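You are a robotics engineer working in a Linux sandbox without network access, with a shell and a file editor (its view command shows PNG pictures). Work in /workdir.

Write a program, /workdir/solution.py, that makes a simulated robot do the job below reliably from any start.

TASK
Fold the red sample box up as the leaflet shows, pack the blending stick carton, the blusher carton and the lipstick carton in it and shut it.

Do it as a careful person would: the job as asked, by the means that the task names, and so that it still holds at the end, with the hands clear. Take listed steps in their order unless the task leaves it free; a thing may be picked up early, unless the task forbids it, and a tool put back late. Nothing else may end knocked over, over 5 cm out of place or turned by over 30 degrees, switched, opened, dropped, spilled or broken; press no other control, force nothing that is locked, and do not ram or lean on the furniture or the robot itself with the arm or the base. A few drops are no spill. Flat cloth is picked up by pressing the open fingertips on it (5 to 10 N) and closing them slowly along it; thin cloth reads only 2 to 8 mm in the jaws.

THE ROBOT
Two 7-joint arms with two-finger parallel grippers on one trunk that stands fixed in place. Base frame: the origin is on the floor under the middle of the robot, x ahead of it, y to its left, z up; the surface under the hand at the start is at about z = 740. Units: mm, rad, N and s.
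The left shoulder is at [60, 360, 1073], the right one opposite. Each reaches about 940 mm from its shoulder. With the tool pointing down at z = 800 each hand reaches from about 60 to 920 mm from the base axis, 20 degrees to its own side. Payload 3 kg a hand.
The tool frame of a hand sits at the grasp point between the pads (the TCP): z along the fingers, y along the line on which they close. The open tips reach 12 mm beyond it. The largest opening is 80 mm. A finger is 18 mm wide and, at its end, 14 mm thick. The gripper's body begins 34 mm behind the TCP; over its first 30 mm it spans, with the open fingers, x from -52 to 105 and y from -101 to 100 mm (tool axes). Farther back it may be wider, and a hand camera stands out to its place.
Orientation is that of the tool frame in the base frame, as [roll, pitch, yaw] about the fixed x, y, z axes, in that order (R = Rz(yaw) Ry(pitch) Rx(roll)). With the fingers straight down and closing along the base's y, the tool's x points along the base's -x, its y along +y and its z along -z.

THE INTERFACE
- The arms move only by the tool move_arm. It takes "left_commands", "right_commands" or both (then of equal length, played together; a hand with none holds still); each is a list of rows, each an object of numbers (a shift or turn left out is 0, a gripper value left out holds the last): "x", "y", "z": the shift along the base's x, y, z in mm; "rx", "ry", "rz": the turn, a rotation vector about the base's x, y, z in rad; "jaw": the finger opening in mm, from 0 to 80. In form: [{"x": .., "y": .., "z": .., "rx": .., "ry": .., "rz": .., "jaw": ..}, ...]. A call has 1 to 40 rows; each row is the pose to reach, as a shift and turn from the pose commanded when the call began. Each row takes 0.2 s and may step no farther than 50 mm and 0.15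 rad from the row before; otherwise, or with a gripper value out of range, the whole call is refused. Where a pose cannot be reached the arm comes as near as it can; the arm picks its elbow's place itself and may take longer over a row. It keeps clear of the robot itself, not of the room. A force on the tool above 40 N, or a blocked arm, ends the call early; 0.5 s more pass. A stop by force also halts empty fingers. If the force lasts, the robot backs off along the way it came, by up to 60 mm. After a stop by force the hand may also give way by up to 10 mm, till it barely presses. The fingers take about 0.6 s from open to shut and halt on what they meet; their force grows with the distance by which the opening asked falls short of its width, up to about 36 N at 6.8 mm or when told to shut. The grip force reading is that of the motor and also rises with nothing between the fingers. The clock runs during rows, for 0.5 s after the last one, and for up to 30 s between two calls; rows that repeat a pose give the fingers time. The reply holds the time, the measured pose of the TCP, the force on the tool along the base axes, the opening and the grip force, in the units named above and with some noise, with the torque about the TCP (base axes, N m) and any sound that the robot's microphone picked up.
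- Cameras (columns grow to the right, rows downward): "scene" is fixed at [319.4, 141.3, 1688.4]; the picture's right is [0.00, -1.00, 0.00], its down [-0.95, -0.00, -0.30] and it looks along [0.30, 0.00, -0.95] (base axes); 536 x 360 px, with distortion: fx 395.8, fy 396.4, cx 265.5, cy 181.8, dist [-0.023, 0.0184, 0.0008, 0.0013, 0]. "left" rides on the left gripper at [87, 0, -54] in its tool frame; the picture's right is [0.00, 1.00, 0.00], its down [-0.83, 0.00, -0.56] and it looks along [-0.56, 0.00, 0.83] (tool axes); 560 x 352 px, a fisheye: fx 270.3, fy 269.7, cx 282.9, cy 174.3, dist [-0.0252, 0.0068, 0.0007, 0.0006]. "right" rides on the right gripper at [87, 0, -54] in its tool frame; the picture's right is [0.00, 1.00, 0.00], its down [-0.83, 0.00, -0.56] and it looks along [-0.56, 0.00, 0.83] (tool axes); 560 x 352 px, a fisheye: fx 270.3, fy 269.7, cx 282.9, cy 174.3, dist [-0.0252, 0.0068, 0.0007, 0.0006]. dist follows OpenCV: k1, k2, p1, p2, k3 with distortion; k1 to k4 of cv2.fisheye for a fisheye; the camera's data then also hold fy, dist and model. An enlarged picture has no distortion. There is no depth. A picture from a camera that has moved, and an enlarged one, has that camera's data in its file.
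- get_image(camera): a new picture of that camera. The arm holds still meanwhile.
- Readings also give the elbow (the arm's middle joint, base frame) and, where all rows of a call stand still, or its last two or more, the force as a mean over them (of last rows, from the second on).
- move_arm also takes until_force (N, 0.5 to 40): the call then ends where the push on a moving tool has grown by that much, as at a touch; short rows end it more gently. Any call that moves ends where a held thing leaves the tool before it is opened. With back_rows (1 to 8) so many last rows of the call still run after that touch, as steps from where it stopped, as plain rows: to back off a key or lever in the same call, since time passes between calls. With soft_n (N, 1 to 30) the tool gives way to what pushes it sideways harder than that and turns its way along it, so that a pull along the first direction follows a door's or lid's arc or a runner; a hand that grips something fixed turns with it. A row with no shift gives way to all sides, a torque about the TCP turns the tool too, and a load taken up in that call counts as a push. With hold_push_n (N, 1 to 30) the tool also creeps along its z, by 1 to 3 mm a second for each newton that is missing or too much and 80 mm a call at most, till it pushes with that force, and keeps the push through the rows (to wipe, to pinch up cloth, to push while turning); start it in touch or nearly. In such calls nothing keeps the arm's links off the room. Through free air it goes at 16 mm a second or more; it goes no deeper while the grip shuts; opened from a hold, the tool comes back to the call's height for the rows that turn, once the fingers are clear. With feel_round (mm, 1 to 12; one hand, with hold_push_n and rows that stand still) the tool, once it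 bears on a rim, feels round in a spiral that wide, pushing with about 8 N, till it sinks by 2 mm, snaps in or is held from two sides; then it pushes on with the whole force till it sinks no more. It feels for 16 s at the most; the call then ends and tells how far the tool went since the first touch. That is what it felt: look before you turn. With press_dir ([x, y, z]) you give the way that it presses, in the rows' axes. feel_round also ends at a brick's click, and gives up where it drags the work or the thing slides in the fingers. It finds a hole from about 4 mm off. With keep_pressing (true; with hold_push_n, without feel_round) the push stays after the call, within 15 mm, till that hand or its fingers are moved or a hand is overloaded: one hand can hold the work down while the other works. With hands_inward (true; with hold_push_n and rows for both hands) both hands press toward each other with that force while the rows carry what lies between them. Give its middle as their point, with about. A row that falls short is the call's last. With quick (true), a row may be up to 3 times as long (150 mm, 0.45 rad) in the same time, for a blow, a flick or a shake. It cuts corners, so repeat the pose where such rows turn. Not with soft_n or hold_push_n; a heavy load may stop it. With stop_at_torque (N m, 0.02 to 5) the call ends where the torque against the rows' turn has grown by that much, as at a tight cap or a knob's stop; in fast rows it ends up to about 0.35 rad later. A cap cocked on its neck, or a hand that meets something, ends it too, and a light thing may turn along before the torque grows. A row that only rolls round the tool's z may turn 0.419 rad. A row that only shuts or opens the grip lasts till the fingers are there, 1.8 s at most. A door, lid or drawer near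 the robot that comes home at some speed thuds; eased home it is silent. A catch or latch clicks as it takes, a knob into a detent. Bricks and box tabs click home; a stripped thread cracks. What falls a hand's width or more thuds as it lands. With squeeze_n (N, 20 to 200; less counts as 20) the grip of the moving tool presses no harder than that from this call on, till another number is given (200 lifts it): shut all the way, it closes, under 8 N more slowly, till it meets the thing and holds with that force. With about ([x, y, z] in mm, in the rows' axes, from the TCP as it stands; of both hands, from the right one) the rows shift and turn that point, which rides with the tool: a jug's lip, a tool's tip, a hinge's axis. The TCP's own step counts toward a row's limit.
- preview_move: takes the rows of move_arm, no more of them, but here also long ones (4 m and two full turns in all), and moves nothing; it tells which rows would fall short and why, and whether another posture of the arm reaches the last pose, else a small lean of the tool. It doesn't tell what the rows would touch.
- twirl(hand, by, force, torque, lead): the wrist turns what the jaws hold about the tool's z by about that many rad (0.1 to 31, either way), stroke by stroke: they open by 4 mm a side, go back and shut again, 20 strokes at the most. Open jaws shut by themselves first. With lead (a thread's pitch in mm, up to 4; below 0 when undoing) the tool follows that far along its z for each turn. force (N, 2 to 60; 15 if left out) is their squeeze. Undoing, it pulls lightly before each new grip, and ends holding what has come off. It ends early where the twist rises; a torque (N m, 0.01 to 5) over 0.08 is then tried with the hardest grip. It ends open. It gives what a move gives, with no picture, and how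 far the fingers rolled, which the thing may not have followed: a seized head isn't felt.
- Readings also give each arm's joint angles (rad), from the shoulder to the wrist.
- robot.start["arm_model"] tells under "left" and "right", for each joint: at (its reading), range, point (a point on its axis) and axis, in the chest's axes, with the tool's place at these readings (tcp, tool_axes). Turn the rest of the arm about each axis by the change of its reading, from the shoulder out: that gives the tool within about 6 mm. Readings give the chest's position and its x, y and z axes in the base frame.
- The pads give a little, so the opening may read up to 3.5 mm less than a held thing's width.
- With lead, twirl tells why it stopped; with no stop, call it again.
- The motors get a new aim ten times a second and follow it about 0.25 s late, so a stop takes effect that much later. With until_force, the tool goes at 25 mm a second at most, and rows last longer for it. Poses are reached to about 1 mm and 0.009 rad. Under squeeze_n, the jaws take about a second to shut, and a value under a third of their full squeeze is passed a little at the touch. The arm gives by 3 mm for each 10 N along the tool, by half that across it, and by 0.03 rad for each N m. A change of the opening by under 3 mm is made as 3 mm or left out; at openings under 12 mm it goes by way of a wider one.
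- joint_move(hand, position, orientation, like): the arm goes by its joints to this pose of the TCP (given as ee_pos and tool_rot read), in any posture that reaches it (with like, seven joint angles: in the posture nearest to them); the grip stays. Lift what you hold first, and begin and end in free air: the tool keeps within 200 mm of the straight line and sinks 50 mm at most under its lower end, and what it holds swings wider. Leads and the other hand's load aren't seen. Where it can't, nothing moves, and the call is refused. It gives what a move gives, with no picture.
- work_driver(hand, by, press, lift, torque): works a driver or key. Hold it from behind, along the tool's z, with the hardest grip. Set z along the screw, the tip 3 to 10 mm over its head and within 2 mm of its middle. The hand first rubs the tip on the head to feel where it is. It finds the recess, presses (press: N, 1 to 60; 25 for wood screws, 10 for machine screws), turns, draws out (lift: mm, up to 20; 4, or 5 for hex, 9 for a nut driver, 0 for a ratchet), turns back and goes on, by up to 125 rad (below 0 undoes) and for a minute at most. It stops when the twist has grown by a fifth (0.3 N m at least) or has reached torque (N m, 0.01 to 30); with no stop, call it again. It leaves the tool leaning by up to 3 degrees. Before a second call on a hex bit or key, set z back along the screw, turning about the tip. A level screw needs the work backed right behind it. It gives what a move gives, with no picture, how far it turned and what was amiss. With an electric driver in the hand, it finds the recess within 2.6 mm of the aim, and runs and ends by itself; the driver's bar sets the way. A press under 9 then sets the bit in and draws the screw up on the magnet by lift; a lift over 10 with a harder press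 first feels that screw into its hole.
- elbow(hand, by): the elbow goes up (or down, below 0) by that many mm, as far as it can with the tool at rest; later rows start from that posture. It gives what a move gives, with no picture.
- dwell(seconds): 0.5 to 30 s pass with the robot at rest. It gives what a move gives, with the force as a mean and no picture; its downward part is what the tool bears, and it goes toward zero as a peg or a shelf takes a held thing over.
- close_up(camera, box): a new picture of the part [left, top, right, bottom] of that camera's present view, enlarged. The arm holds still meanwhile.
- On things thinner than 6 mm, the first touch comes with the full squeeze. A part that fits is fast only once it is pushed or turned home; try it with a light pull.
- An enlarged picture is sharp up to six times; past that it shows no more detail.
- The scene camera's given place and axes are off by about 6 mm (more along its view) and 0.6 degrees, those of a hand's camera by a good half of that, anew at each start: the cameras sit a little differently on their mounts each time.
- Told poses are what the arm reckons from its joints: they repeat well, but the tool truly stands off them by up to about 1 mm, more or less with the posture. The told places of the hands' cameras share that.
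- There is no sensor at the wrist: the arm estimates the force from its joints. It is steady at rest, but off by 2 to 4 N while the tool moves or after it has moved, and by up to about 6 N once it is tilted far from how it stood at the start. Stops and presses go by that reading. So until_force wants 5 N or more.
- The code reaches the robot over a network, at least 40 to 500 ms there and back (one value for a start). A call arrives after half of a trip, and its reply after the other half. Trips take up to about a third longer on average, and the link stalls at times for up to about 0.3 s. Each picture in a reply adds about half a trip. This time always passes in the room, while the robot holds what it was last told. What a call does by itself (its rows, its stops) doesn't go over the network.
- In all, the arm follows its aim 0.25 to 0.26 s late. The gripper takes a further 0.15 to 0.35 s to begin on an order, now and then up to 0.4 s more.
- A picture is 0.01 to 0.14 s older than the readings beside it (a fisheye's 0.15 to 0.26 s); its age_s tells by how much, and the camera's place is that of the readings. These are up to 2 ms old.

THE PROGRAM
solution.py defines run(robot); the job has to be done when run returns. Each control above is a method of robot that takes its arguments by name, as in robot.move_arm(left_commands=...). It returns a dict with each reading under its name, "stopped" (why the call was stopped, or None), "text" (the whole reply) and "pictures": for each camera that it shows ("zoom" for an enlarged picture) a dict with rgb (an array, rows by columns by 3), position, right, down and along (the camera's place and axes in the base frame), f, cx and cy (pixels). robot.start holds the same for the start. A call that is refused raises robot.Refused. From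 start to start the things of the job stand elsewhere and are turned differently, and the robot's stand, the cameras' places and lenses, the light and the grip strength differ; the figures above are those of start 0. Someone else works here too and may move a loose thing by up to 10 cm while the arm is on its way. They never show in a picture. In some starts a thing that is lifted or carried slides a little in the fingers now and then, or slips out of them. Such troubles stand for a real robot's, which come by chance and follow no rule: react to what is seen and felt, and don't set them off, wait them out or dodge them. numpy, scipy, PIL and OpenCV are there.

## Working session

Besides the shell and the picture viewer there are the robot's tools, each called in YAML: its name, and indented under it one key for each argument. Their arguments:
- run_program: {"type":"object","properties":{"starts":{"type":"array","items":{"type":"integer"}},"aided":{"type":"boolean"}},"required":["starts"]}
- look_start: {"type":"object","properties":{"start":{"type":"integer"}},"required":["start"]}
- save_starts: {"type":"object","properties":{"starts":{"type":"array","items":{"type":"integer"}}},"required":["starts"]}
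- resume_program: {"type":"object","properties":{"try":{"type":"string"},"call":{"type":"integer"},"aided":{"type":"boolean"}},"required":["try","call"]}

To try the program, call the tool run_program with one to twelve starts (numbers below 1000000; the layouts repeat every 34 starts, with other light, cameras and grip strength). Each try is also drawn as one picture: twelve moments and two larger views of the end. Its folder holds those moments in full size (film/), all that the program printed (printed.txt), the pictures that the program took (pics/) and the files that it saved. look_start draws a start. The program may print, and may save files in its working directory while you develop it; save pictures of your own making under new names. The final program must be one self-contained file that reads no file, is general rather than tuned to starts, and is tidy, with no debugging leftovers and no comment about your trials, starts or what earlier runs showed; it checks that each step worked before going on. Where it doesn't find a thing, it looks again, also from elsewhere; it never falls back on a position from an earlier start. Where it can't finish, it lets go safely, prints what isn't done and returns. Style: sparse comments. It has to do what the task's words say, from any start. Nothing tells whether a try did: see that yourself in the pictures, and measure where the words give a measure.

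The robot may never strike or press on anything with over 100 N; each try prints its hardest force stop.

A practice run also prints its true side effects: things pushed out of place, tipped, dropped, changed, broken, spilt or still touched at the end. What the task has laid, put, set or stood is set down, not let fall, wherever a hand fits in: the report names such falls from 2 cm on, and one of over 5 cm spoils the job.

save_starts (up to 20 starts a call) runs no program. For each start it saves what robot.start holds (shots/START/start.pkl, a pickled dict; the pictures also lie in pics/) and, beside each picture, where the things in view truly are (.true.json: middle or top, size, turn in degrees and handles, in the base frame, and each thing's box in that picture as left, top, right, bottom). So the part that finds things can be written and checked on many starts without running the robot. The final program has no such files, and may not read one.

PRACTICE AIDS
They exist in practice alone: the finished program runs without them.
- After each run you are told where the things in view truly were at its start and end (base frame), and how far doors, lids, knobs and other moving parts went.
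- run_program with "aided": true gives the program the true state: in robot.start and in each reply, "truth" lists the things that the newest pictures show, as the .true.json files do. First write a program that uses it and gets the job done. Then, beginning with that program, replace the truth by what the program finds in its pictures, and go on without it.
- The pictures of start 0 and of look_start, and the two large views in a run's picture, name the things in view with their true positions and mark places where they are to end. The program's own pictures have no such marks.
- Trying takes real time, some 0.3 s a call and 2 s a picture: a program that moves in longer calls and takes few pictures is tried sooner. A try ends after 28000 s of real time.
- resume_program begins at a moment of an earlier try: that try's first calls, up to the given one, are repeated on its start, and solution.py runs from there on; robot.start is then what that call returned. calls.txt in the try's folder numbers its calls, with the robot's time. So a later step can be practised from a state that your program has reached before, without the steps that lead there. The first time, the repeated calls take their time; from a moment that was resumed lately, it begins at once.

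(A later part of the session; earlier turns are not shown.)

run_program:
  starts: [3475,3477,3496,3481,3468,3469,3471,3472,3474,3478,3479,3482]
  aided: false

```text
start 3475: the program ran to its end; ended at 1106 s after 687 calls; force stops 0; side effects: none; picture: runs/073_start3475/film.png
truly, at the start (base frame, mm): red sample box middle [608.0, -88.0, 741.0], turned -78.0 degrees; blending stick carton middle [620.0, 242.0, 750.0], turned -70.0 degrees; red sample box inside top [610.0, -88.0, 743.0], turned -78.0 degrees; blusher carton middle [590.0, -381.0, 749.0], turned 86.0 degrees; lipstick carton middle [706.0, -313.0, 751.0], turned 180.0 degrees; red sample box left front ear middle [506.0, 5.0, 741.0], turned to -0.0 degrees (shut 90.0, open 0.0); red sample box left side middle [584.0, 22.0, 741.0], turned to 0.0 degrees (shut 90.0, open 0.0); red sample box right front ear middle [554.0, -216.0, 741.0], turned to -0.0 degrees (shut 90.0, open 0.0); red sample box right side middle [633.0, -199.0, 741.0], turned to 0.0 degrees (shut 90.0, open 0.0); red sample box left back ear middle [660.0, 39.0, 741.0], turned to 0.0 degrees (shut 90.0, open 0.0); red sample box wall top middle [508.0, -111.0, 741.0], turned to -0.0 degrees (shut 90.0, open 0.0); red sample box front wall middle [532.0, -105.0, 741.0], turned to -0.0 degrees (shut 90.0, open 0.0); red sample box inner wall middle [484.0, -116.0, 741.0], turned to 0.0 degrees (shut 90.0, open 0.0); red sample box right back ear middle [709.0, -182.0, 741.0], turned to 0.0 degrees (shut 90.0, open 0.0); red sample box back wall middle [685.0, -71.0, 741.0], turned to -0.0 degrees (shut 90.0, open 0.0); red sample box left lid wing middle [736.0, 45.0, 741.0], turned to 0.0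 degrees (shut 90.0, open 0.0)
truly, at the end (base frame, mm): red sample box inside top [529.0, -76.0, 743.0], turned -3.0 degrees; red sample box wall top middle [526.0, -131.0, 785.0], turned to 80.8 degrees (shut 90.0, open 0.0); red sample box lid flap middle [526.0, -123.0, 767.0], turned to 86.3 degrees (shut 90.0, open 0.0); red sample box front wall middle [526.0, -135.0, 763.0], turned to 89.4 degrees (shut 90.0, open 0.0); red sample box inner wall middle [526.0, -128.0, 764.0], turned to 98.1 degrees (shut 90.0, open 0.0); red sample box lid middle [529.0, -71.0, 784.0], turned to 93.1 degrees (shut 90.0, open 0.0); red sample box left side middle [437.0, -73.0, 763.0], turned to 89.4 degrees (shut 90.0, open 0.0); red sample box right side middle [620.0, -83.0, 763.0], turned to 89.4 degrees (shut 90.0, open 0.0); red sample box back wall middle [532.0, -20.0, 763.0], turned to 87.1 degrees (shut 90.0, open 0.0); gold applicator head middle [607.0, 344.0, 762.0], turned -78.0 degrees; gold applicator head middle [688.0, 347.0, 762.0], turned -96.0 degrees; gold applicator head middle [605.0, 408.0, 762.0], turned -91.0 degrees; gold applicator head middle [692.0, 409.0, 762.0], turned -100.0 degrees; red cap middle [565.0, 504.0, 752.0], turned 0.0 degrees; red cap middle [619.0, 503.0, 752.0], turned 0.0 degrees
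truly, parts that move: red sample box left front ear turns from 90 (shut) to 0 (open) degrees: -0 at the start, -27.9 to 156.7 on the way, 89.5 at the end; red sample box left side turns from 90 (shut) to 0 (open) degrees: 0 at the start, -0.3 to 146.4 on the way, 89.4 at the end; red sample box right front ear turns from 90 (shut) to 0 (open) degrees: -0 at the start, -26.4 to 159.7 on the way, 89.5 at the end; red sample box right side turns from 90 (shut) to 0 (open) degrees: 0 at the start, 0 to 145.5 on the way, 89.4 at the end; red sample box left back ear turns from 90 (shut) to 0 (open) degrees: 0 at the start, -27.9 to 157.7 on the way, 89.3 at the end; red sample box wall top turns from 90 (shut) to 0 (open) degrees: -0 at the start, -0 to 98.5 on the way, 80.8 at the end; red sample box front wall turns from 90 (shut) to 0 (open) degrees: -0 at the start, -0 to 90.9 on the way, 89.4 at the end; red sample box inner wall turns from 90 (shut) to 0 (open) degrees: 0 at the start, 0 to 109.3 on the way, 98.1 at the end

start 3477: the program ran to its end; ended at 1322 s after 754 calls; force stops 0; side effects: none; picture: runs/073_start3477/film.png
truly, at the start (base frame, mm): red sample box middle [590.0, -2.0, 741.0], turned 111.0 degrees; blending stick carton middle [519.0, 234.0, 750.0], turned -41.0 degrees; red sample box inside top [588.0, -3.0, 743.0], turned 111.0 degrees; blusher carton middle [420.0, -310.0, 749.0], turned -70.0 degrees; lipstick carton middle [579.0, -214.0, 751.0], turned 149.0 degrees; red sample box right side middle [549.0, 103.0, 741.0], turned to 0.0 degrees (shut 90.0, open 0.0); red sample box right front ear middle [624.0, 132.0, 741.0], turned to -0.0 degrees (shut 90.0, open 0.0); red sample box right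 back ear middle [477.0, 75.0, 741.0], turned to 0.0 degrees (shut 90.0, open 0.0); red sample box left back ear middle [558.0, -136.0, 741.0], turned to 0.0 degrees (shut 90.0, open 0.0); red sample box front wall middle [663.0, 26.0, 741.0], turned to -0.0 degrees (shut 90.0, open 0.0); red sample box left lid wing middle [483.0, -153.0, 741.0], turned to 0.0 degrees (shut 90.0, open 0.0); red sample box wall top middle [686.0, 35.0, 741.0], turned to -0.0 degrees (shut 90.0, open 0.0); red sample box inner wall middle [709.0, 44.0, 741.0], turned to 0.0 degrees (shut 90.0, open 0.0); red sample box back wall middle [517.0, -31.0, 741.0], turned to -0.0 degrees (shut 90.0, open 0.0); red sample box right lid wing middle [409.0, 38.0, 741.0], turned to 0.0 degrees (shut 90.0, open 0.0); red sample box left side middle [631.0, -108.0, 741.0], turned to 0.0 degrees (shut 90.0, open 0.0)
truly, at the end (base frame, mm): red sample box middle [419.0, -75.0, 741.0], turned -4.0 degrees; red sample box inside top [420.0, -73.0, 743.0], turned -4.0 degrees; red sample box wall top middle [415.0, -128.0, 785.0], turned to 80.6 degrees (shut 90.0, open 0.0); red sample box lid flap middle [416.0, -120.0, 766.0], turned to 85.9 degrees (shut 90.0, open 0.0); red sample box front wall middle [415.0, -132.0, 763.0], turned to 89.4 degrees (shut 90.0, open 0.0); red sample box inner wall middle [416.0, -125.0, 764.0], turned to 98.3 degrees (shut 90.0, open 0.0); red sample box lid middle [420.0, -68.0, 784.0], turned to 93.6 degrees (shut 90.0, open 0.0); red sample box right side middle [511.0, -82.0, 763.0], turned to 89.4 degrees (shut 90.0, open 0.0); red sample box left side middle [328.0, -68.0, 763.0], turned to 89.4 degrees (shut 90.0, open 0.0); red sample box back wall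 middle [424.0, -17.0, 763.0], turned to 87.1 degrees (shut 90.0, open 0.0); gold applicator head middle [507.0, 394.0, 762.0], turned -78.0 degrees; gold applicator head middle [588.0, 397.0, 762.0], turned -96.0 degrees; gold applicator head middle [505.0, 458.0, 762.0], turned -91.0 degrees; gold applicator head middle [592.0, 459.0, 762.0], turned -100.0 degrees
truly, parts that move: red sample box right side turns from 90 (shut) to 0 (open) degrees: 0 at the start, 0 to 145.5 on the way, 89.4 at the end; red sample box right front ear turns from 90 (shut) to 0 (open) degrees: -0 at the start, -26.5 to 157.7 on the way, 89.5 at the end; red sample box right back ear turns from 90 (shut) to 0 (open) degrees: 0 at the start, -26.5 to 155.7 on the way, 89.3 at the end; red sample box left back ear turns from 90 (shut) to 0 (open) degrees: 0 at the start, -37.6 to 157.2 on the way, 89.3 at the end; red sample box front wall turns from 90 (shut) to 0 (open) degrees: -0 at the start, -0.1 to 91 on the way, 89.4 at the end; red sample box left lid wing turns from 90 (shut) to 0 (open) degrees: 0 at the start, 0 to 161.2 on the way, 95.8 at the end; red sample box wall top turns from 90 (shut) to 0 (open) degrees: -0 at the start, -0 to 98.6 on the way, 80.6 at the end; red sample box inner wall turns from 90 (shut) to 0 (open) degrees: 0 at the start, 0 to 106.1 on the way, 98.3 at the end

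start 3496: the program ran to its end; ended at 1126 s after 703 calls; force stops 0; side effects: none; picture: runs/073_start3496/film.png
truly, at the start (base frame, mm): red sample box middle [695.0, -213.0, 741.0], turned 5.0 degrees; blending stick carton middle [576.0, 106.0, 750.0], turned 166.0 degrees; red sample box inside top [695.0, -212.0, 743.0], turned 5.0 degrees; blusher carton middle [512.0, -379.0, 749.0], turned -143.0 degrees; lipstick carton middle [495.0, -245.0, 751.0], turned -45.0 degrees; red sample box left front ear middle [589.0, -303.0, 741.0], turned to -0.0 degrees (shut 90.0, open 0.0); red sample box left side middle [583.0, -223.0, 741.0], turned to 0.0 degrees (shut 90.0, open 0.0); red sample box left lid wing middle [581.0, -69.0, 741.0], turned to 0.0 degrees (shut 90.0, open 0.0); red sample box inner wall middle [706.0, -341.0, 741.0], turned to 0.0 degrees (shut 90.0, open 0.0); red sample box lid flap middle [678.0, 6.0, 741.0], turned to 0.0 degrees (shut 90.0, open 0.0); red sample box wall top middle [704.0, -316.0, 741.0], turned to -0.0 degrees (shut 90.0, open 0.0); red sample box front wall middle [702.0, -291.0, 741.0], turned to -0.0 degrees (shut 90.0, open 0.0); red sample box lid middle [683.0, -63.0, 741.0], turned to -0.0 degrees (shut 90.0, open 0.0); red sample box left back ear middle [577.0, -145.0, 741.0], turned to 0.0 degrees (shut 90.0, open 0.0); red sample box back wall middle [689.0, -135.0, 741.0], turned to -0.0 degrees (shut 90.0, open 0.0); red sample box right lid wing middle [785.0, -52.0, 741.0], turned to 0.0 degrees (shut 90.0, open 0.0)
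truly, at the end (base frame, mm): red sample box inside top [528.0, -130.0, 743.0], turned -1.0 degrees; red sample box wall top middle [526.0, -185.0, 785.0], turned to 81.9 degrees (shut 90.0, open 0.0); red sample box lid flap middle [526.0, -176.0, 767.0], turned to 86.4 degrees (shut 90.0, open 0.0); red sample box front wall middle [526.0, -188.0, 763.0], turned to 89.4 degrees (shut 90.0, open 0.0); red sample box inner wall middle [526.0, -181.0, 764.0], turned to 97.0 degrees (shut 90.0, open 0.0); red sample box lid middle [528.0, -124.0, 784.0], turned to 93.0 degrees (shut 90.0, open 0.0); red sample box left lid wing middle [442.0, -124.0, 769.0], turned to 95.2 degrees (shut 90.0, open 0.0); red sample box left side middle [436.0, -129.0, 763.0], turned to 89.4 degrees (shut 90.0, open 0.0); red sample box right side middle [619.0, -133.0, 763.0], turned to 89.4 degrees (shut 90.0, open 0.0); red sample box back wall middle [529.0, -74.0, 763.0], turned to 87.0 degrees (shut 90.0, open 0.0); gold applicator head middle [607.0, 294.0, 762.0], turned -78.0 degrees; gold applicator head middle [688.0, 297.0, 762.0], turned -96.0 degrees; gold applicator head middle [605.0, 358.0, 762.0], turned -91.0 degrees; gold applicator head middle [692.0, 359.0, 762.0], turned -100.0 degrees; red cap middle [565.0, 453.0, 752.0], turned 0.0 degrees
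truly, parts that move: red sample box left front ear turns from 90 (shut) to 0 (open) degrees: -0 at the start, -27.9 to 157 on the way, 89.5 at the end; red sample box left side turns from 90 (shut) to 0 (open) degrees: 0 at the start, -0.9 to 146.3 on the way, 89.4 at the end; red sample box left lid wing turns from 90 (shut) to 0 (open) degrees: 0 at the start, 0 to 160.4 on the way, 95.2 at the end; red sample box inner wall turns from 90 (shut) to 0 (open) degrees: 0 at the start, 0 to 107.4 on the way, 97 at the end; red sample box lid flap turns from 90 (shut) to 0 (open) degrees: 0 at the start, 0 to 108.2 on the way, 86.4 at the end; red sample box wall top turns from 90 (shut) to 0 (open) degrees: -0 at the start, -0 to 98.8 on the way, 81.9 at the end; red sample box front wall turns from 90 (shut) to 0 (open) degrees: -0 at the start, -0.1 to 90.9 on the way, 89.4 at the end; red sample box lid turns from 90 (shut) to 0 (open) degrees: -0 at the start, -3.1 to 93 on the way, 93 at the end

start 3481: the program ran to its end; ended at 1198 s after 723 calls; force stops 0; side effects: none; picture: runs/073_start3481/film.png
truly, at the start (base frame, mm): red sample box middle [695.0, -40.0, 741.0], turned 56.0 degrees; blending stick carton middle [689.0, 195.0, 750.0], turned -35.0 degrees; red sample box inside top [693.0, -39.0, 743.0], turned 56.0 degrees; blusher carton middle [760.0, -243.0, 749.0], turned -130.0 degrees; lipstick carton middle [639.0, -346.0, 751.0], turned -36.0 degrees; red sample box left back ear middle [567.0, -90.0, 741.0], turned to 0.0 degrees (shut 90.0, open 0.0); red sample box left side middle [631.0, -133.0, 741.0], turned to 0.0 degrees (shut 90.0, open 0.0); gold applicator head middle [657.0, 294.0, 762.0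], turned -78.0 degrees; red sample box left front ear middle [698.0, -178.0, 741.0], turned to -0.0 degrees (shut 90.0, open 0.0); red sample box left lid wing middle [510.0, -38.0, 741.0], turned to 0.0 degrees (shut 90.0, open 0.0); red sample box right lid wing middle [625.0, 131.0, 741.0], turned to 0.0 degrees (shut 90.0, open 0.0); gold applicator head middle [655.0, 359.0, 762.0], turned -91.0 degrees; gold applicator head middle [738.0, 297.0, 762.0], turned -96.0 degrees; red sample box lid flap middle [513.0, 84.0, 741.0], turned to 0.0 degrees (shut 90.0, open 0.0); red sample box right back ear middle [694.0, 97.0, 741.0], turned to 0.0 degrees (shut 90.0, open 0.0); red sample box lid middle [570.0, 45.0, 741.0], turned to -0.0 degrees (shut 90.0, open 0.0)
truly, at the end (base frame, mm): red sample box inside top [589.0, -130.0, 743.0], turned -2.0 degrees; red sample box wall top middle [588.0, -185.0, 785.0], turned to 80.0 degrees (shut 90.0, open 0.0); red sample box lid flap middle [588.0, -177.0, 768.0], turned to 87.0 degrees (shut 90.0, open 0.0); red sample box front wall middle [588.0, -189.0, 763.0], turned to 89.4 degrees (shut 90.0, open 0.0); red sample box inner wall middle [588.0, -181.0, 765.0], turned to 98.9 degrees (shut 90.0, open 0.0); red sample box lid middle [589.0, -125.0, 785.0], turned to 92.4 degrees (shut 90.0, open 0.0); red sample box left side middle [497.0, -129.0, 763.0], turned to 89.4 degrees (shut 90.0, open 0.0); red sample box right side middle [681.0, -134.0, 763.0], turned to 89.4 degrees (shut 90.0, open 0.0); red sample box back wall middle [591.0, -74.0, 763.0], turned to 87.0 degrees (shut 90.0, open 0.0); gold applicator head middle [657.0, 294.0, 762.0], turned -78.0 degrees; gold applicator head middle [738.0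, 297.0, 762.0], turned -96.0 degrees; gold applicator head middle [655.0, 359.0, 762.0], turned -91.0 degrees; gold applicator head middle [742.0, 359.0, 762.0], turned -100.0 degrees; red cap middle [615.0, 454.0, 752.0], turned 0.0 degrees; red cap middle [669.0, 453.0, 752.0], turned 0.0 degrees
truly, parts that move: red sample box left back ear turns from 90 (shut) to 0 (open) degrees: 0 at the start, -27.9 to 157.5 on the way, 89.3 at the end; red sample box left side turns from 90 (shut) to 0 (open) degrees: 0 at the start, -0.2 to 146.5 on the way, 89.4 at the end; red sample box left front ear turns from 90 (shut) to 0 (open) degrees: -0 at the start, -27.9 to 158.9 on the way, 89.5 at the end; red sample box left lid wing turns from 90 (shut) to 0 (open) degrees: 0 at the start, -0.1 to 158.3 on the way, 93.9 at the end; red sample box right lid wing turns from 90 (shut) to 0 (open) degrees: 0 at the start, 0 to 158.7 on the way, 94.1 at the end; red sample box lid flap turns from 90 (shut) to 0 (open) degrees: 0 at the start, 0 to 110.8 on the way, 87 at the end; red sample box right back ear turns from 90 (shut) to 0 (open) degrees: 0 at the start, -20.4 to 156.3 on the way, 89.3 at the end; red sample box lid turns from 90 (shut) to 0 (open) degrees: -0 at the start, -3.1 to 92.6 on the way, 92.4 at the end

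start 3468: the program ran to its end; ended at 1255 s after 724 calls; force stops 0; side effects: none; picture: runs/073_start3468/film.png
truly, at the start (base frame, mm): red sample box middle [551.0, 97.0, 741.0], turned 48.0 degrees; blending stick carton middle [624.0, 407.0, 750.0], turned -147.0 degrees; red sample box inside top [549.0, 98.0, 743.0], turned 48.0 degrees; blusher carton middle [452.0, -130.0, 749.0], turned 31.0 degrees; lipstick carton middle [661.0, -158.0, 751.0], turned -175.0 degrees; red sample box right lid wing middle [506.0, 276.0, 741.0], turned to 0.0 degrees (shut 90.0, open 0.0); red sample box right back ear middle [570.0, 233.0, 741.0], turned to 0.0 degrees (shut 90.0, open 0.0); red sample box left front ear middle [534.0, -41.0, 741.0], turned to -0.0 degrees (shut 90.0, open 0.0); red sample box inner wall middle [645.0, 11.0, 741.0], turned to -0.0 degrees (shut 90.0, open 0.0); gold applicator head middle [557.0, 494.0, 762.0], turned -78.0 degrees; red sample box right side middle [627.0, 180.0, 741.0], turned to 0.0 degrees (shut 90.0, open 0.0); red sample box wall top middle [627.0, 27.0, 741.0], turned to -0.0 degrees (shut 90.0, open 0.0); red sample box lid middle [439.0, 199.0, 741.0], turned to -0.0 degrees (shut 90.0, open 0.0); gold applicator head middle [638.0, 497.0, 762.0], turned -96.0 degrees; red sample box back wall middle [493.0, 150.0, 741.0], turned to -0.0 degrees (shut 90.0, open 0.0); red sample box lid flap middle [388.0, 245.0, 741.0], turned to 0.0 degrees (shut 90.0, open 0.0)
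truly, at the end (base frame, mm): red sample box middle [487.0, -69.0, 741.0], turned -2.0 degrees; red sample box inside top [487.0, -67.0, 743.0], turned -2.0 degrees; red sample box wall top middle [485.0, -122.0, 785.0], turned to 79.8 degrees (shut 90.0, open 0.0); red sample box lid flap middle [486.0, -114.0, 768.0], turned to 86.9 degrees (shut 90.0, open 0.0); red sample box front wall middle [485.0, -126.0, 763.0], turned to 89.4 degrees (shut 90.0, open 0.0); red sample box inner wall middle [486.0, -119.0, 765.0], turned to 99.1 degrees (shut 90.0, open 0.0); red sample box lid middle [488.0, -62.0, 785.0], turned to 92.5 degrees (shut 90.0, open 0.0); red sample box left lid wing middle [402.0, -61.0, 770.0], turned to 96.2 degrees (shut 90.0, open 0.0); red sample box right side middle [579.0, -72.0, 763.0], turned to 89.4 degrees (shut 90.0, open 0.0); red sample box left side middle [396.0, -65.0, 763.0], turned to 89.4 degrees (shut 90.0, open 0.0); red sample box back wall middle [490.0, -11.0, 763.0], turned to 87.0 degrees (shut 90.0, open 0.0); gold applicator head middle [557.0, 494.0, 762.0], turned -78.0 degrees
truly, parts that move: red sample box right lid wing turns from 90 (shut) to 0 (open) degrees: 0 at the start, 0 to 159.9 on the way, 94.9 at the end; red sample box right back ear turns from 90 (shut) to 0 (open) degrees: 0 at the start, -20.1 to 156.1 on the way, 89.3 at the end; red sample box left front ear turns from 90 (shut) to 0 (open) degrees: -0 at the start, -32.5 to 158.9 on the way, 89.5 at the end; red sample box inner wall turns from 90 (shut) to 0 (open) degrees: -0 at the start, -0 to 109.1 on the way, 99.1 at the end; red sample box right side turns from 90 (shut) to 0 (open) degrees: 0 at the start, 0 to 143.2 on the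 way, 89.4 at the end; red sample box wall top turns from 90 (shut) to 0 (open) degrees: -0 at the start, -0 to 97.7 on the way, 79.8 at the end; red sample box lid turns from 90 (shut) to 0 (open) degrees: -0 at the start, -3.2 to 92.5 on the way, 92.5 at the end; red sample box back wall turns from 90 (shut) to 0 (open) degrees: -0 at the start, -0.5 to 90.6 on the way, 87 at the end

start 3469: the program ran to its end; ended at 1208 s after 704 calls; force stops 0; side effects: none; picture: runs/073_start3469/film.png
truly, at the start (base frame, mm): red sample box middle [563.0, -9.0, 741.0], turned -104.0 degrees; blending stick carton middle [520.0, 212.0, 750.0], turned -110.0 degrees; red sample box inside top [565.0, -10.0, 743.0], turned -104.0 degrees; blusher carton middle [552.0, -245.0, 749.0], turned -154.0 degrees; lipstick carton middle [603.0, -338.0, 751.0], turned -77.0 degrees; red sample box left back ear middle [665.0, 82.0, 741.0], turned to 0.0 degrees (shut 90.0, open 0.0); red sample box left side middle [590.0, 101.0, 741.0], turned to 0.0 degrees (shut 90.0, open 0.0); gold applicator head middle [638.0, 347.0, 762.0], turned -96.0 degrees; red sample box left lid wing middle [737.0, 54.0, 741.0], turned to 0.0 degrees (shut 90.0, open 0.0); red sample box left front ear middle [512.0, 119.0, 741.0], turned to -0.0 degrees (shut 90.0, open 0.0); gold applicator head middle [557.0, 344.0, 762.0], turned -78.0 degrees; gold applicator head middle [642.0, 409.0, 762.0], turned -100.0 degrees; red sample box back wall middle [639.0, -28.0, 741.0], turned to -0.0 degrees (shut 90.0, open 0.0); red sample box lid middle [710.0, -45.0, 741.0], turned to -0.0 degrees (shut 90.0, open 0.0); gold applicator head middle [555.0, 408.0, 762.0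], turned -91.0 degrees; red sample box right back ear middle [612.0, -137.0, 741.0], turned to 0.0 degrees (shut 90.0, open 0.0)
truly, at the end (base frame, mm): red sample box middle [478.0, -85.0, 741.0], turned -1.0 degrees; red sample box inside top [478.0, -83.0, 743.0], turned -1.0 degrees; red sample box wall top middle [477.0, -138.0, 785.0], turned to 80.1 degrees (shut 90.0, open 0.0); red sample box lid flap middle [477.0, -130.0, 767.0], turned to 86.1 degrees (shut 90.0, open 0.0); red sample box front wall middle [477.0, -141.0, 763.0], turned to 89.4 degrees (shut 90.0, open 0.0); red sample box inner wall middle [477.0, -134.0, 765.0], turned to 98.8 degrees (shut 90.0, open 0.0); red sample box lid middle [478.0, -77.0, 784.0], turned to 93.3 degrees (shut 90.0, open 0.0); red sample box right side middle [570.0, -87.0, 763.0], turned to 89.4 degrees (shut 90.0, open 0.0); red sample box left side middle [386.0, -83.0, 763.0], turned to 89.4 degrees (shut 90.0, open 0.0); red sample box back wall middle [479.0, -27.0, 763.0], turned to 87.1 degrees (shut 90.0, open 0.0); gold applicator head middle [557.0, 344.0, 762.0], turned -78.0 degrees; gold applicator head middle [638.0, 347.0, 762.0], turned -96.0 degrees; gold applicator head middle [555.0, 408.0, 762.0], turned -91.0 degrees; gold applicator head middle [642.0, 409.0, 762.0], turned -100.0 degrees; red cap middle [515.0, 504.0, 752.0], turned 0.0 degrees
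truly, parts that move: red sample box left back ear turns from 90 (shut) to 0 (open) degrees: 0 at the start, -39.8 to 157.4 on the way, 89.3 at the end; red sample box left side turns from 90 (shut) to 0 (open) degrees: 0 at the start, -0.9 to 149.4 on the way, 89.4 at the end; red sample box left lid wing turns from 90 (shut) to 0 (open) degrees: 0 at the start, -0.5 to 160.8 on the way, 95.4 at the end; red sample box left front ear turns from 90 (shut) to 0 (open) degrees: -0 at the start, -39.9 to 158 on the way, 89.5 at the end; red sample box back wall turns from 90 (shut) to 0 (open) degrees: -0 at the start, -0.5 to 90.6 on the way, 87.1 at the end; red sample box lid turns from 90 (shut) to 0 (open) degrees: -0 at the start, -3.2 to 93.3 on the way, 93.3 at the end; red sample box right back ear turns from 90 (shut) to 0 (open) degrees: 0 at the start, -24 to 155.8 on the way, 89.3 at the end; red sample box right side turns from 90 (shut) to 0 (open) degrees: 0 at the start, 0 to 144.6 on the way, 89.4 at the end

start 3471: the program ran to its end; ended at 1107 s after 703 calls; force stops 0; side effects: none; picture: runs/073_start3471/film.png
truly, at the start (base frame, mm): red sample box middle [581.0, -142.0, 741.0], turned 83.0 degrees; blending stick carton middle [729.0, 71.0, 750.0], turned 146.0 degrees; red sample box inside top [579.0, -142.0, 743.0], turned 83.0 degrees; blusher carton middle [726.0, -347.0, 749.0], turned -175.0 degrees; lipstick carton middle [465.0, -307.0, 751.0], turned 139.0 degrees; red sample box left lid wing middle [416.0, -226.0, 741.0], turned to 0.0 degrees (shut 90.0, open 0.0); red sample box left back ear middle [490.0, -246.0, 741.0], turned to 0.0 degrees (shut 90.0, open 0.0); red sample box left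 side middle [567.0, -255.0, 741.0], turned to 0.0 degrees (shut 90.0, open 0.0); red sample box right lid wing middle [440.0, -23.0, 741.0], turned to 0.0 degrees (shut 90.0, open 0.0); red sample box lid middle [430.0, -125.0, 741.0], turned to -0.0 degrees (shut 90.0, open 0.0); red sample box back wall middle [503.0, -133.0, 741.0], turned to -0.0 degrees (shut 90.0, open 0.0); red sample box lid flap middle [362.0, -117.0, 741.0], turned to -0.0 degrees (shut 90.0, open 0.0); red sample box right back ear middle [517.0, -21.0, 741.0], turned to 0.0 degrees (shut 90.0, open 0.0); red sample box left front ear middle [647.0, -264.0, 741.0], turned to -0.0 degrees (shut 90.0, open 0.0); red sample box right side middle [594.0, -30.0, 741.0], turned to 0.0 degrees (shut 90.0, open 0.0); red sample box front wall middle [658.0, -152.0, 741.0], turned to -0.0 degrees (shut 90.0, open 0.0)
truly, at the end (base frame, mm): red sample box middle [481.0, -128.0, 741.0], turned -1.0 degrees; red sample box inside top [481.0, -127.0, 743.0], turned -1.0 degrees; red sample box wall top middle [480.0, -182.0, 785.0], turned to 83.1 degrees (shut 90.0, open 0.0); red sample box lid flap middle [480.0, -174.0, 767.0], turned to 86.3 degrees (shut 90.0, open 0.0); red sample box front wall middle [480.0, -185.0, 763.0], turned to 89.3 degrees (shut 90.0, open 0.0); red sample box inner wall middle [480.0, -178.0, 764.0], turned to 95.9 degrees (shut 90.0, open 0.0); red sample box lid middle [481.0, -121.0, 784.0], turned to 93.1 degrees (shut 90.0, open 0.0); red sample box right side middle [573.0, -131.0, 763.0], turned to 89.5 degrees (shut 90.0, open 0.0); red sample box left side middle [389.0, -126.0, 763.0], turned to 89.5 degrees (shut 90.0, open 0.0); red sample box back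 wall middle [482.0, -71.0, 763.0], turned to 87.1 degrees (shut 90.0, open 0.0); gold applicator head middle [557.0, 294.0, 762.0], turned -78.0 degrees; gold applicator head middle [638.0, 297.0, 762.0], turned -96.0 degrees; gold applicator head middle [555.0, 358.0, 762.0], turned -91.0 degrees; gold applicator head middle [642.0, 359.0, 762.0], turned -100.0 degrees; red cap middle [515.0, 454.0, 752.0], turned 0.0 degrees; red cap middle [569.0, 453.0, 752.0], turned 0.0 degrees
truly, parts that move: red sample box left lid wing turns from 90 (shut) to 0 (open) degrees: 0 at the start, 0 to 162.3 on the way, 96.3 at the end; red sample box left back ear turns from 90 (shut) to 0 (open) degrees: 0 at the start, -27.9 to 157.1 on the way, 89.3 at the end; red sample box left side turns from 90 (shut) to 0 (open) degrees: 0 at the start, -0.7 to 146.3 on the way, 89.5 at the end; red sample box right lid wing turns from 90 (shut) to 0 (open) degrees: 0 at the start, 0 to 160.6 on the way, 95.2 at the end; red sample box lid turns from 90 (shut) to 0 (open) degrees: -0 at the start, -3.3 to 93.3 on the way, 93.1 at the end; red sample box back wall turns from 90 (shut) to 0 (open) degrees: -0 at the start, -0.5 to 90.6 on the way, 87.1 at the end; red sample box lid flap turns from 90 (shut) to 0 (open) degrees: -0 at the start, -0 to 111.7 on the way, 86.3 at the end; red sample box right back ear turns from 90 (shut) to 0 (open) degrees: 0 at the start, -17.5 to 155.6 on the way, 89.3 at the end

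start 3472: the program ran to its end; ended at 1312 s after 724 calls; force stops 0; side effects: none; picture: runs/073_start3472/film.png
truly, at the start (base frame, mm): red sample box middle [657.0, 103.0, 741.0], turned -52.0 degrees; blending stick carton middle [511.0, 317.0, 750.0], turned -115.0 degrees; red sample box inside top [658.0, 104.0, 743.0], turned -52.0 degrees; blusher carton middle [524.0, -169.0, 749.0], turned 92.0 degrees; lipstick carton middle [689.0, -118.0, 751.0], turned 37.0 degrees; red sample box inner wall middle [556.0, 25.0, 741.0], turned to 0.0 degrees (shut 90.0, open 0.0); red sample box right front ear middle [663.0, -35.0, 741.0], turned to -0.0 degrees (shut 90.0, open 0.0); red sample box wall top middle [575.0, 40.0, 741.0], turned to -0.0 degrees (shut 90.0, open 0.0); red sample box front wall middle [595.0, 55.0, 741.0], turned to -0.0 degrees (shut 90.0, open 0.0); red sample box right side middle [726.0, 14.0, 741.0], turned to 0.0 degrees (shut 90.0, open 0.0); red sample box left back ear middle [649.0, 240.0, 741.0], turned to 0.0 degrees (shut 90.0, open 0.0); red sample box left side middle [587.0, 193.0, 741.0], turned to 0.0 degrees (shut 90.0, open 0.0); gold applicator head middle [607.0, 444.0, 762.0], turned -78.0 degrees; red sample box left front ear middle [524.0, 143.0, 741.0], turned to -0.0 degrees (shut 90.0, open 0.0); red sample box left lid wing middle [715.0, 279.0, 741.0], turned to 0.0 degrees (shut 90.0, open 0.0); gold applicator head middle [688.0, 447.0, 762.0], turned -96.0 degrees
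truly, at the end (base frame, mm): red sample box middle [535.0, -63.0, 741.0], turned -2.0 degrees; red sample box inside top [535.0, -61.0, 743.0], turned -2.0 degrees; red sample box wall top middle [533.0, -117.0, 785.0], turned to 80.5 degrees (shut 90.0, open 0.0); red sample box lid flap middle [533.0, -108.0, 768.0], turned to 86.8 degrees (shut 90.0, open 0.0); red sample box front wall middle [532.0, -120.0, 763.0], turned to 89.4 degrees (shut 90.0, open 0.0); red sample box inner wall middle [533.0, -113.0, 764.0], turned to 98.4 degrees (shut 90.0, open 0.0); red sample box lid middle [535.0, -56.0, 785.0], turned to 92.6 degrees (shut 90.0, open 0.0); red sample box left side middle [443.0, -59.0, 763.0], turned to 89.4 degrees (shut 90.0, open 0.0); red sample box right side middle [626.0, -67.0, 763.0], turned to 89.4 degrees (shut 90.0, open 0.0); red sample box back wall middle [537.0, -5.0, 763.0], turned to 87.0 degrees (shut 90.0, open 0.0); gold applicator head middle [607.0, 444.0, 762.0], turned -78.0 degrees; gold applicator head middle [688.0, 447.0, 762.0], turned -96.0 degrees; gold applicator head middle [605.0, 508.0, 762.0], turned -91.0 degrees
truly, parts that move: red sample box inner wall turns from 90 (shut) to 0 (open) degrees: 0 at the start, 0 to 109 on the way, 98.4 at the end; red sample box right front ear turns from 90 (shut) to 0 (open) degrees: -0 at the start, -23.8 to 157.2 on the way, 89.5 at the end; red sample box wall top turns from 90 (shut) to 0 (open) degrees: -0 at the start, -0 to 98.5 on the way, 80.5 at the end; red sample box front wall turns from 90 (shut) to 0 (open) degrees: -0 at the start, -0.1 to 90.7 on the way, 89.4 at the end; red sample box right side turns from 90 (shut) to 0 (open) degrees: 0 at the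 start, 0 to 144.6 on the way, 89.4 at the end; red sample box left back ear turns from 90 (shut) to 0 (open) degrees: 0 at the start, -27.9 to 157.7 on the way, 89.3 at the end; red sample box left side turns from 90 (shut) to 0 (open) degrees: 0 at the start, -0.7 to 146.5 on the way, 89.4 at the end; red sample box left front ear turns from 90 (shut) to 0 (open) degrees: -0 at the start, -27.9 to 157.5 on the way, 89.5 at the end

start 3474: the program ran to its end; ended at 1435 s after 725 calls; force stops 0; side effects: none; picture: runs/073_start3474/film.png
truly, at the start (base frame, mm): red sample box middle [641.0, -57.0, 741.0], turned 104.0 degrees; blending stick carton middle [581.0, 206.0, 750.0], turned -13.0 degrees; red sample box inside top [639.0, -57.0, 743.0], turned 104.0 degrees; blusher carton middle [448.0, -274.0, 749.0], turned 44.0 degrees; lipstick carton middle [593.0, -273.0, 751.0], turned -37.0 degrees; red sample box right back ear middle [539.0, 34.0, 741.0], turned to 0.0 degrees (shut 90.0, open 0.0); red sample box right side middle [614.0, 53.0, 741.0], turned to 0.0 degrees (shut 90.0, open 0.0); red sample box right lid wing middle [468.0, 6.0, 741.0], turned to 0.0 degrees (shut 90.0, open 0.0); red sample box right front ear middle [693.0, 72.0, 741.0], turned to -0.0 degrees (shut 90.0, open 0.0); red sample box back wall middle [565.0, -75.0, 741.0], turned to -0.0 degrees (shut 90.0, open 0.0); red sample box left lid wing middle [516.0, -193.0, 741.0], turned to 0.0 degrees (shut 90.0, open 0.0); red sample box left back ear middle [592.0, -185.0, 741.0], turned to 0.0 degrees (shut 90.0, open 0.0); red sample box lid middle [494.0, -93.0, 741.0], turned to -0.0 degrees (shut 90.0, open 0.0); red sample box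 front wall middle [717.0, -39.0, 741.0], turned to -0.0 degrees (shut 90.0, open 0.0); red sample box left side middle [668.0, -167.0, 741.0], turned to 0.0 degrees (shut 90.0, open 0.0); red sample box wall top middle [741.0, -33.0, 741.0], turned to -0.0 degrees (shut 90.0, open 0.0)
truly, at the end (base frame, mm): red sample box middle [476.0, -69.0, 741.0], turned -3.0 degrees; red sample box inside top [476.0, -68.0, 743.0], turned -3.0 degrees; red sample box wall top middle [473.0, -123.0, 785.0], turned to 80.1 degrees (shut 90.0, open 0.0); red sample box front wall middle [473.0, -126.0, 763.0], turned to 89.4 degrees (shut 90.0, open 0.0); red sample box inner wall middle [473.0, -119.0, 765.0], turned to 98.8 degrees (shut 90.0, open 0.0); red sample box lid flap middle [474.0, -115.0, 764.0], turned to 85.0 degrees (shut 90.0, open 0.0); red sample box lid middle [477.0, -62.0, 783.0], turned to 94.5 degrees (shut 90.0, open 0.0); red sample box left side middle [385.0, -64.0, 763.0], turned to 89.5 degrees (shut 90.0, open 0.0); red sample box right side middle [568.0, -75.0, 763.0], turned to 89.5 degrees (shut 90.0, open 0.0); red sample box back wall middle [479.0, -12.0, 763.0], turned to 87.2 degrees (shut 90.0, open 0.0); gold applicator head middle [557.0, 394.0, 762.0], turned -78.0 degrees; gold applicator head middle [638.0, 397.0, 762.0], turned -96.0 degrees; gold applicator head middle [555.0, 458.0, 762.0], turned -91.0 degrees; gold applicator head middle [642.0, 459.0, 762.0], turned -100.0 degrees
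truly, parts that move: red sample box right back ear turns from 90 (shut) to 0 (open) degrees: 0 at the start, -26.3 to 156.5 on the way, 89.3 at the end; red sample box right side turns from 90 (shut) to 0 (open) degrees: 0 at the start, 0 to 145.5 on the way, 89.5 at the end; red sample box right lid wing turns from 90 (shut) to 0 (open) degrees: 0 at the start, 0 to 163 on the way, 96.9 at the end; red sample box right front ear turns from 90 (shut) to 0 (open) degrees: -0 at the start, -26.4 to 155.8 on the way, 89.5 at the end; red sample box back wall turns from 90 (shut) to 0 (open) degrees: -0 at the start, -0.3 to 90.7 on the way, 87.2 at the end; red sample box left lid wing turns from 90 (shut) to 0 (open) degrees: 0 at the start, 0 to 162.1 on the way, 96.4 at the end; red sample box left back ear turns from 90 (shut) to 0 (open) degrees: 0 at the start, -27.9 to 158 on the way, 89.3 at the end; red sample box lid turns from 90 (shut) to 0 (open) degrees: -0 at the start, -3.2 to 94.5 on the way, 94.5 at the end

start 3478: the program ran to its end; ended at 1205 s after 742 calls; force stops 0; side effects: none; picture: runs/073_start3478/film.png
truly, at the start (base frame, mm): red sample box middle [688.0, 20.0, 741.0], turned 124.0 degrees; blending stick carton middle [636.0, 349.0, 750.0], turned -146.0 degrees; red sample box inside top [687.0, 19.0, 743.0], turned 124.0 degrees; blusher carton middle [510.0, -227.0, 749.0], turned -81.0 degrees; lipstick carton middle [641.0, -235.0, 751.0], turned -162.0 degrees; red sample box right front ear middle [693.0, 159.0, 741.0], turned to -0.0 degrees (shut 90.0, open 0.0); red sample box right side middle [626.0, 114.0, 741.0], turned to 0.0 degrees (shut 90.0, open 0.0); gold applicator head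 middle [607.0, 444.0, 762.0], turned -78.0 degrees; red sample box right back ear middle [561.0, 71.0, 741.0], turned to 0.0 degrees (shut 90.0, open 0.0); gold applicator head middle [688.0, 447.0, 762.0], turned -96.0 degrees; red sample box lid flap middle [505.0, -101.0, 741.0], turned to 0.0 degrees (shut 90.0, open 0.0); red sample box front wall middle [753.0, 63.0, 741.0], turned to -0.0 degrees (shut 90.0, open 0.0); red sample box wall top middle [774.0, 77.0, 741.0], turned to -0.0 degrees (shut 90.0, open 0.0); gold applicator head middle [605.0, 508.0, 762.0], turned -91.0 degrees; red sample box left lid wing middle [617.0, -150.0, 741.0], turned to 0.0 degrees (shut 90.0, open 0.0); red sample box inner wall middle [795.0, 91.0, 741.0], turned to 0.0 degrees (shut 90.0, open 0.0)
truly, at the end (base frame, mm): red sample box inside top [536.0, -69.0, 743.0], turned -2.0 degrees; red sample box wall top middle [534.0, -124.0, 785.0], turned to 79.6 degrees (shut 90.0, open 0.0); red sample box front wall middle [533.0, -127.0, 763.0], turned to 89.4 degrees (shut 90.0, open 0.0); red sample box inner wall middle [534.0, -120.0, 765.0], turned to 99.3 degrees (shut 90.0, open 0.0); red sample box lid flap middle [534.0, -116.0, 764.0], turned to 86.6 degrees (shut 90.0, open 0.0); red sample box lid middle [536.0, -64.0, 783.0], turned to 93.3 degrees (shut 90.0, open 0.0); red sample box left side middle [444.0, -67.0, 763.0], turned to 89.4 degrees (shut 90.0, open 0.0); red sample box right side middle [627.0, -74.0, 763.0], turned to 89.4 degrees (shut 90.0, open 0.0); red sample box back wall middle [538.0, -13.0, 763.0], turned to 88.7 degrees (shut 90.0, open 0.0); gold applicator head middle [607.0, 444.0, 762.0], turned -78.0 degrees; gold applicator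 head middle [688.0, 447.0, 762.0], turned -96.0 degrees; gold applicator head middle [605.0, 508.0, 762.0], turned -91.0 degrees
truly, parts that move: red sample box right front ear turns from 90 (shut) to 0 (open) degrees: -0 at the start, -23.8 to 157.2 on the way, 89.5 at the end; red sample box right side turns from 90 (shut) to 0 (open) degrees: 0 at the start, 0 to 144.5 on the way, 89.4 at the end; red sample box right back ear turns from 90 (shut) to 0 (open) degrees: 0 at the start, -23.8 to 155.9 on the way, 90 at the end; red sample box lid flap turns from 90 (shut) to 0 (open) degrees: 0 at the start, 0 to 108.8 on the way, 86.6 at the end; red sample box front wall turns from 90 (shut) to 0 (open) degrees: -0 at the start, -0 to 90.8 on the way, 89.4 at the end; red sample box wall top turns from 90 (shut) to 0 (open) degrees: -0 at the start, -0 to 97.8 on the way, 79.6 at the end; red sample box left lid wing turns from 90 (shut) to 0 (open) degrees: 0 at the start, 0 to 159.6 on the way, 94.7 at the end; red sample box inner wall turns from 90 (shut) to 0 (open) degrees: 0 at the start, 0 to 108.5 on the way, 99.3 at the end

start 3479: the program ran to its end; ended at 1298 s after 701 calls; force stops 0; side effects: none; picture: runs/073_start3479/film.png
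truly, at the start (base frame, mm): red sample box middle [534.0, -89.0, 741.0], turned -90.0 degrees; blending stick carton middle [485.0, 142.0, 750.0], turned -7.0 degrees; red sample box inside top [536.0, -89.0, 743.0], turned -90.0 degrees; blusher carton middle [606.0, -325.0, 749.0], turned -176.0 degrees; lipstick carton middle [507.0, -297.0, 751.0], turned 6.0 degrees; gold applicator head middle [638.0, 297.0, 762.0], turned -96.0 degrees; gold applicator head middle [557.0, 294.0, 762.0], turned -78.0 degrees; red sample box left back ear middle [612.0, 24.0, 741.0], turned to 0.0 degrees (shut 90.0, open 0.0); red sample box left lid wing middle [688.0, 13.0, 741.0], turned to 0.0 degrees (shut 90.0, open 0.0); gold applicator head middle [642.0, 359.0, 762.0], turned -100.0 degrees; red sample box left side middle [534.0, 24.0, 741.0], turned to 0.0 degrees (shut 90.0, open 0.0); gold applicator head middle [555.0, 358.0, 762.0], turned -91.0 degrees; red sample box right front ear middle [453.0, -202.0, 741.0], turned to -0.0 degrees (shut 90.0, open 0.0); red sample box right side middle [533.0, -202.0, 741.0], turned to 0.0 degrees (shut 90.0, open 0.0); red sample box left front ear middle [454.0, 24.0, 741.0], turned to -0.0 degrees (shut 90.0, open 0.0); red sample box lid middle [685.0, -90.0, 741.0], turned to -0.0 degrees (shut 90.0, open 0.0)
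truly, at the end (base frame, mm): red sample box middle [482.0, -132.0, 741.0], turned -2.0 degrees; red sample box inside top [482.0, -130.0, 743.0], turned -2.0 degrees; red sample box wall top middle [480.0, -185.0, 785.0], turned to 81.1 degrees (shut 90.0, open 0.0); red sample box front wall middle [479.0, -188.0, 763.0], turned to 89.4 degrees (shut 90.0, open 0.0); red sample box inner wall middle [480.0, -181.0, 764.0], turned to 97.9 degrees (shut 90.0, open 0.0); red sample box lid flap middle [480.0, -177.0, 766.0], turned to 85.7 degrees (shut 90.0, open 0.0); red sample box lid middle [482.0, -124.0, 784.0], turned to 93.8 degrees (shut 90.0, open 0.0); red sample box left side middle [390.0, -128.0, 763.0], turned to 89.4 degrees (shut 90.0, open 0.0); red sample box right side middle [574.0, -135.0, 763.0], turned to 89.4 degrees (shut 90.0, open 0.0); red sample box back wall middle [484.0, -74.0, 763.0], turned to 87.1 degrees (shut 90.0, open 0.0); gold applicator head middle [557.0, 294.0, 762.0], turned -78.0 degrees; gold applicator head middle [638.0, 297.0, 762.0], turned -96.0 degrees; gold applicator head middle [555.0, 358.0, 762.0], turned -91.0 degrees; gold applicator head middle [642.0, 359.0, 762.0], turned -100.0 degrees; red cap middle [515.0, 454.0, 752.0], turned 0.0 degrees; red cap middle [569.0, 453.0, 752.0], turned 0.0 degrees
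truly, parts that move: red sample box left back ear turns from 90 (shut) to 0 (open) degrees: 0 at the start, -27.9 to 157.9 on the way, 89.3 at the end; red sample box left lid wing turns from 90 (shut) to 0 (open) degrees: 0 at the start, 0 to 161.2 on the way, 95.8 at the end; red sample box left side turns from 90 (shut) to 0 (open) degrees: 0 at the start, -0.4 to 146.3 on the way, 89.4 at the end; red sample box right front ear turns from 90 (shut) to 0 (open) degrees: -0 at the start, -26 to 157.1 on the way, 89.5 at the end; red sample box right side turns from 90 (shut) to 0 (open) degrees: 0 at the start, 0 to 145.3 on the way, 89.4 at the end; red sample box left front ear turns from 90 (shut) to 0 (open) degrees: -0 at the start, -27.9 to 156.3 on the way, 89.5 at the end; red sample box lid turns from 90 (shut) to 0 (open) degrees: -0 at the start, -3.1 to 93.8 on the way, 93.8 at the end; red sample box right back ear turns from 90 (shut) to 0 (open) degrees: 0 at the start, -25.9 to 156.3 on the way, 89.3 at the end

start 3482: the program ran to its end; ended at 1176 s after 702 calls; force stops 0; side effects: none; picture: runs/073_start3482/film.png
truly, at the start (base frame, mm): red sample box middle [605.0, 18.0, 741.0], turned -83.0 degrees; blending stick carton middle [525.0, 290.0, 750.0], turned 109.0 degrees; red sample box inside top [606.0, 18.0, 743.0], turned -83.0 degrees; blusher carton middle [770.0, -221.0, 749.0], turned -167.0 degrees; lipstick carton middle [604.0, -193.0, 751.0], turned -96.0 degrees; red sample box left front ear middle [511.0, 120.0, 741.0], turned to -0.0 degrees (shut 90.0, open 0.0); red sample box left side middle [591.0, 130.0, 741.0], turned to 0.0 degrees (shut 90.0, open 0.0); red sample box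 front wall middle [527.0, 8.0, 741.0], turned to -0.0 degrees (shut 90.0, open 0.0); red sample box wall top middle [502.0, 5.0, 741.0], turned to -0.0 degrees (shut 90.0, open 0.0); red sample box inner wall middle [478.0, 2.0, 741.0], turned to 0.0 degrees (shut 90.0, open 0.0); red sample box left back ear middle [668.0, 140.0, 741.0], turned to 0.0 degrees (shut 90.0, open 0.0); red sample box right front ear middle [539.0, -104.0, 741.0], turned to -0.0 degrees (shut 90.0, open 0.0); red sample box right side middle [619.0, -94.0, 741.0], turned to 0.0 degrees (shut 90.0, open 0.0); red sample box back wall middle [682.0, 28.0, 741.0], turned to -0.0 degrees (shut 90.0, open 0.0); red sample box left lid wing middle [744.0, 139.0, 741.0], turned to 0.0 degrees (shut 90.0, open 0.0); red sample box right back ear middle [696.0, -84.0, 741.0], turned to 0.0 degrees (shut 90.0, open 0.0)
truly, at the end (base frame, mm): red sample box middle [536.0, -71.0, 741.0], turned -2.0 degrees; red sample box inside top [536.0, -69.0, 743.0], turned -2.0 degrees; red sample box wall top middle [534.0, -124.0, 785.0], turned to 80.4 degrees (shut 90.0, open 0.0); red sample box lid flap middle [534.0, -116.0, 767.0], turned to 86.5 degrees (shut 90.0, open 0.0); red sample box front wall middle [534.0, -127.0, 763.0], turned to 89.4 degrees (shut 90.0, open 0.0); red sample box inner wall middle [534.0, -120.0, 765.0], turned to 98.5 degrees (shut 90.0, open 0.0); red sample box lid middle [536.0, -64.0, 784.0], turned to 92.9 degrees (shut 90.0, open 0.0); red sample box left lid wing middle [451.0, -62.0, 769.0], turned to 95.4 degrees (shut 90.0, open 0.0); red sample box right side middle [628.0, -75.0, 763.0], turned to 89.4 degrees (shut 90.0, open 0.0); red sample box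 left side middle [444.0, -67.0, 763.0], turned to 89.4 degrees (shut 90.0, open 0.0); red sample box back wall middle [538.0, -13.0, 763.0], turned to 87.0 degrees (shut 90.0, open 0.0); gold applicator head middle [607.0, 444.0, 762.0], turned -78.0 degrees; gold applicator head middle [688.0, 447.0, 762.0], turned -96.0 degrees; leaflet middle [955.0, 175.0, 873.0], turned -92.0 degrees; gold applicator head middle [605.0, 508.0, 762.0], turned -91.0 degrees
truly, parts that move: red sample box left front ear turns from 90 (shut) to 0 (open) degrees: -0 at the start, -28.3 to 158.8 on the way, 89.5 at the end; red sample box left side turns from 90 (shut) to 0 (open) degrees: 0 at the start, -0.8 to 146.7 on the way, 89.4 at the end; red sample box front wall turns from 90 (shut) to 0 (open) degrees: -0 at the start, -0.1 to 91.3 on the way, 89.4 at the end; red sample box wall top turns from 90 (shut) to 0 (open) degrees: -0 at the start, -0 to 98.1 on the way, 80.4 at the end; red sample box inner wall turns from 90 (shut) to 0 (open) degrees: 0 at the start, 0 to 108.9 on the way, 98.5 at the end; red sample box left back ear turns from 90 (shut) to 0 (open) degrees: 0 at the start, -28.3 to 156.5 on the way, 89.3 at the end; red sample box right front ear turns from 90 (shut) to 0 (open) degrees: -0 at the start, -23.4 to 157.2 on the way, 89.5 at the end; red sample box right side turns from 90 (shut) to 0 (open) degrees: 0 at the start, 0 to 144.4 on the way, 89.4 at the end
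```

```bash
cd /workdir && cmp solution.py dev/final_073.py && echo same && wc solution.py && ls runs | grep ^073 && ls runs/073_start3482 runs/073_start3482/pics | head -80
```

```text
same
 1485  8498 68273 solution.py
073_start3468
073_start3469
073_start3471
073_start3472
073_start3474
073_start3475
073_start3477
073_start3478
073_start3479
073_start3481
073_start3482
073_start3496
runs/073_start3482:
calls.txt
film
film.png
pics
printed.txt
solution.py

runs/073_start3482/pics:
000_left.json
000_left.png
000_right.json
000_right.png
000_scene.json
000_scene.png
011_right.json
011_right.png
012_left.json
012_left.png
015_right.json
015_right.png
016_left.json
016_left.png
020_right.json
020_right.png
021_left.json
021_left.png
026_left.json
026_left.png
042_left.json
042_left.png
048_right.json
048_right.png
063_right.json
063_right.png
068_right.json
068_right.png
069_left.json
069_left.png
088_right.json
088_right.png
089_left.json
089_left.png
108_right.json
108_right.png
109_left.json
109_left.png
128_right.json
128_right.png
129_left.json
129_left.png
148_right.json
148_right.png
149_left.json
149_left.png
167_right.json
167_right.png
168_left.json
168_left.png
205_right.json
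205_right.png
206_left.json
206_left.png
238_right.json
238_right.png
239_left.json
239_left.png
261_right.json
261_right.png
262_left.json
262_left.png
284_right.json
284_right.png
285_left.json
285_left.png
303_right.json
303_right.png
304_left.json
304_left.png
326_right.json
```

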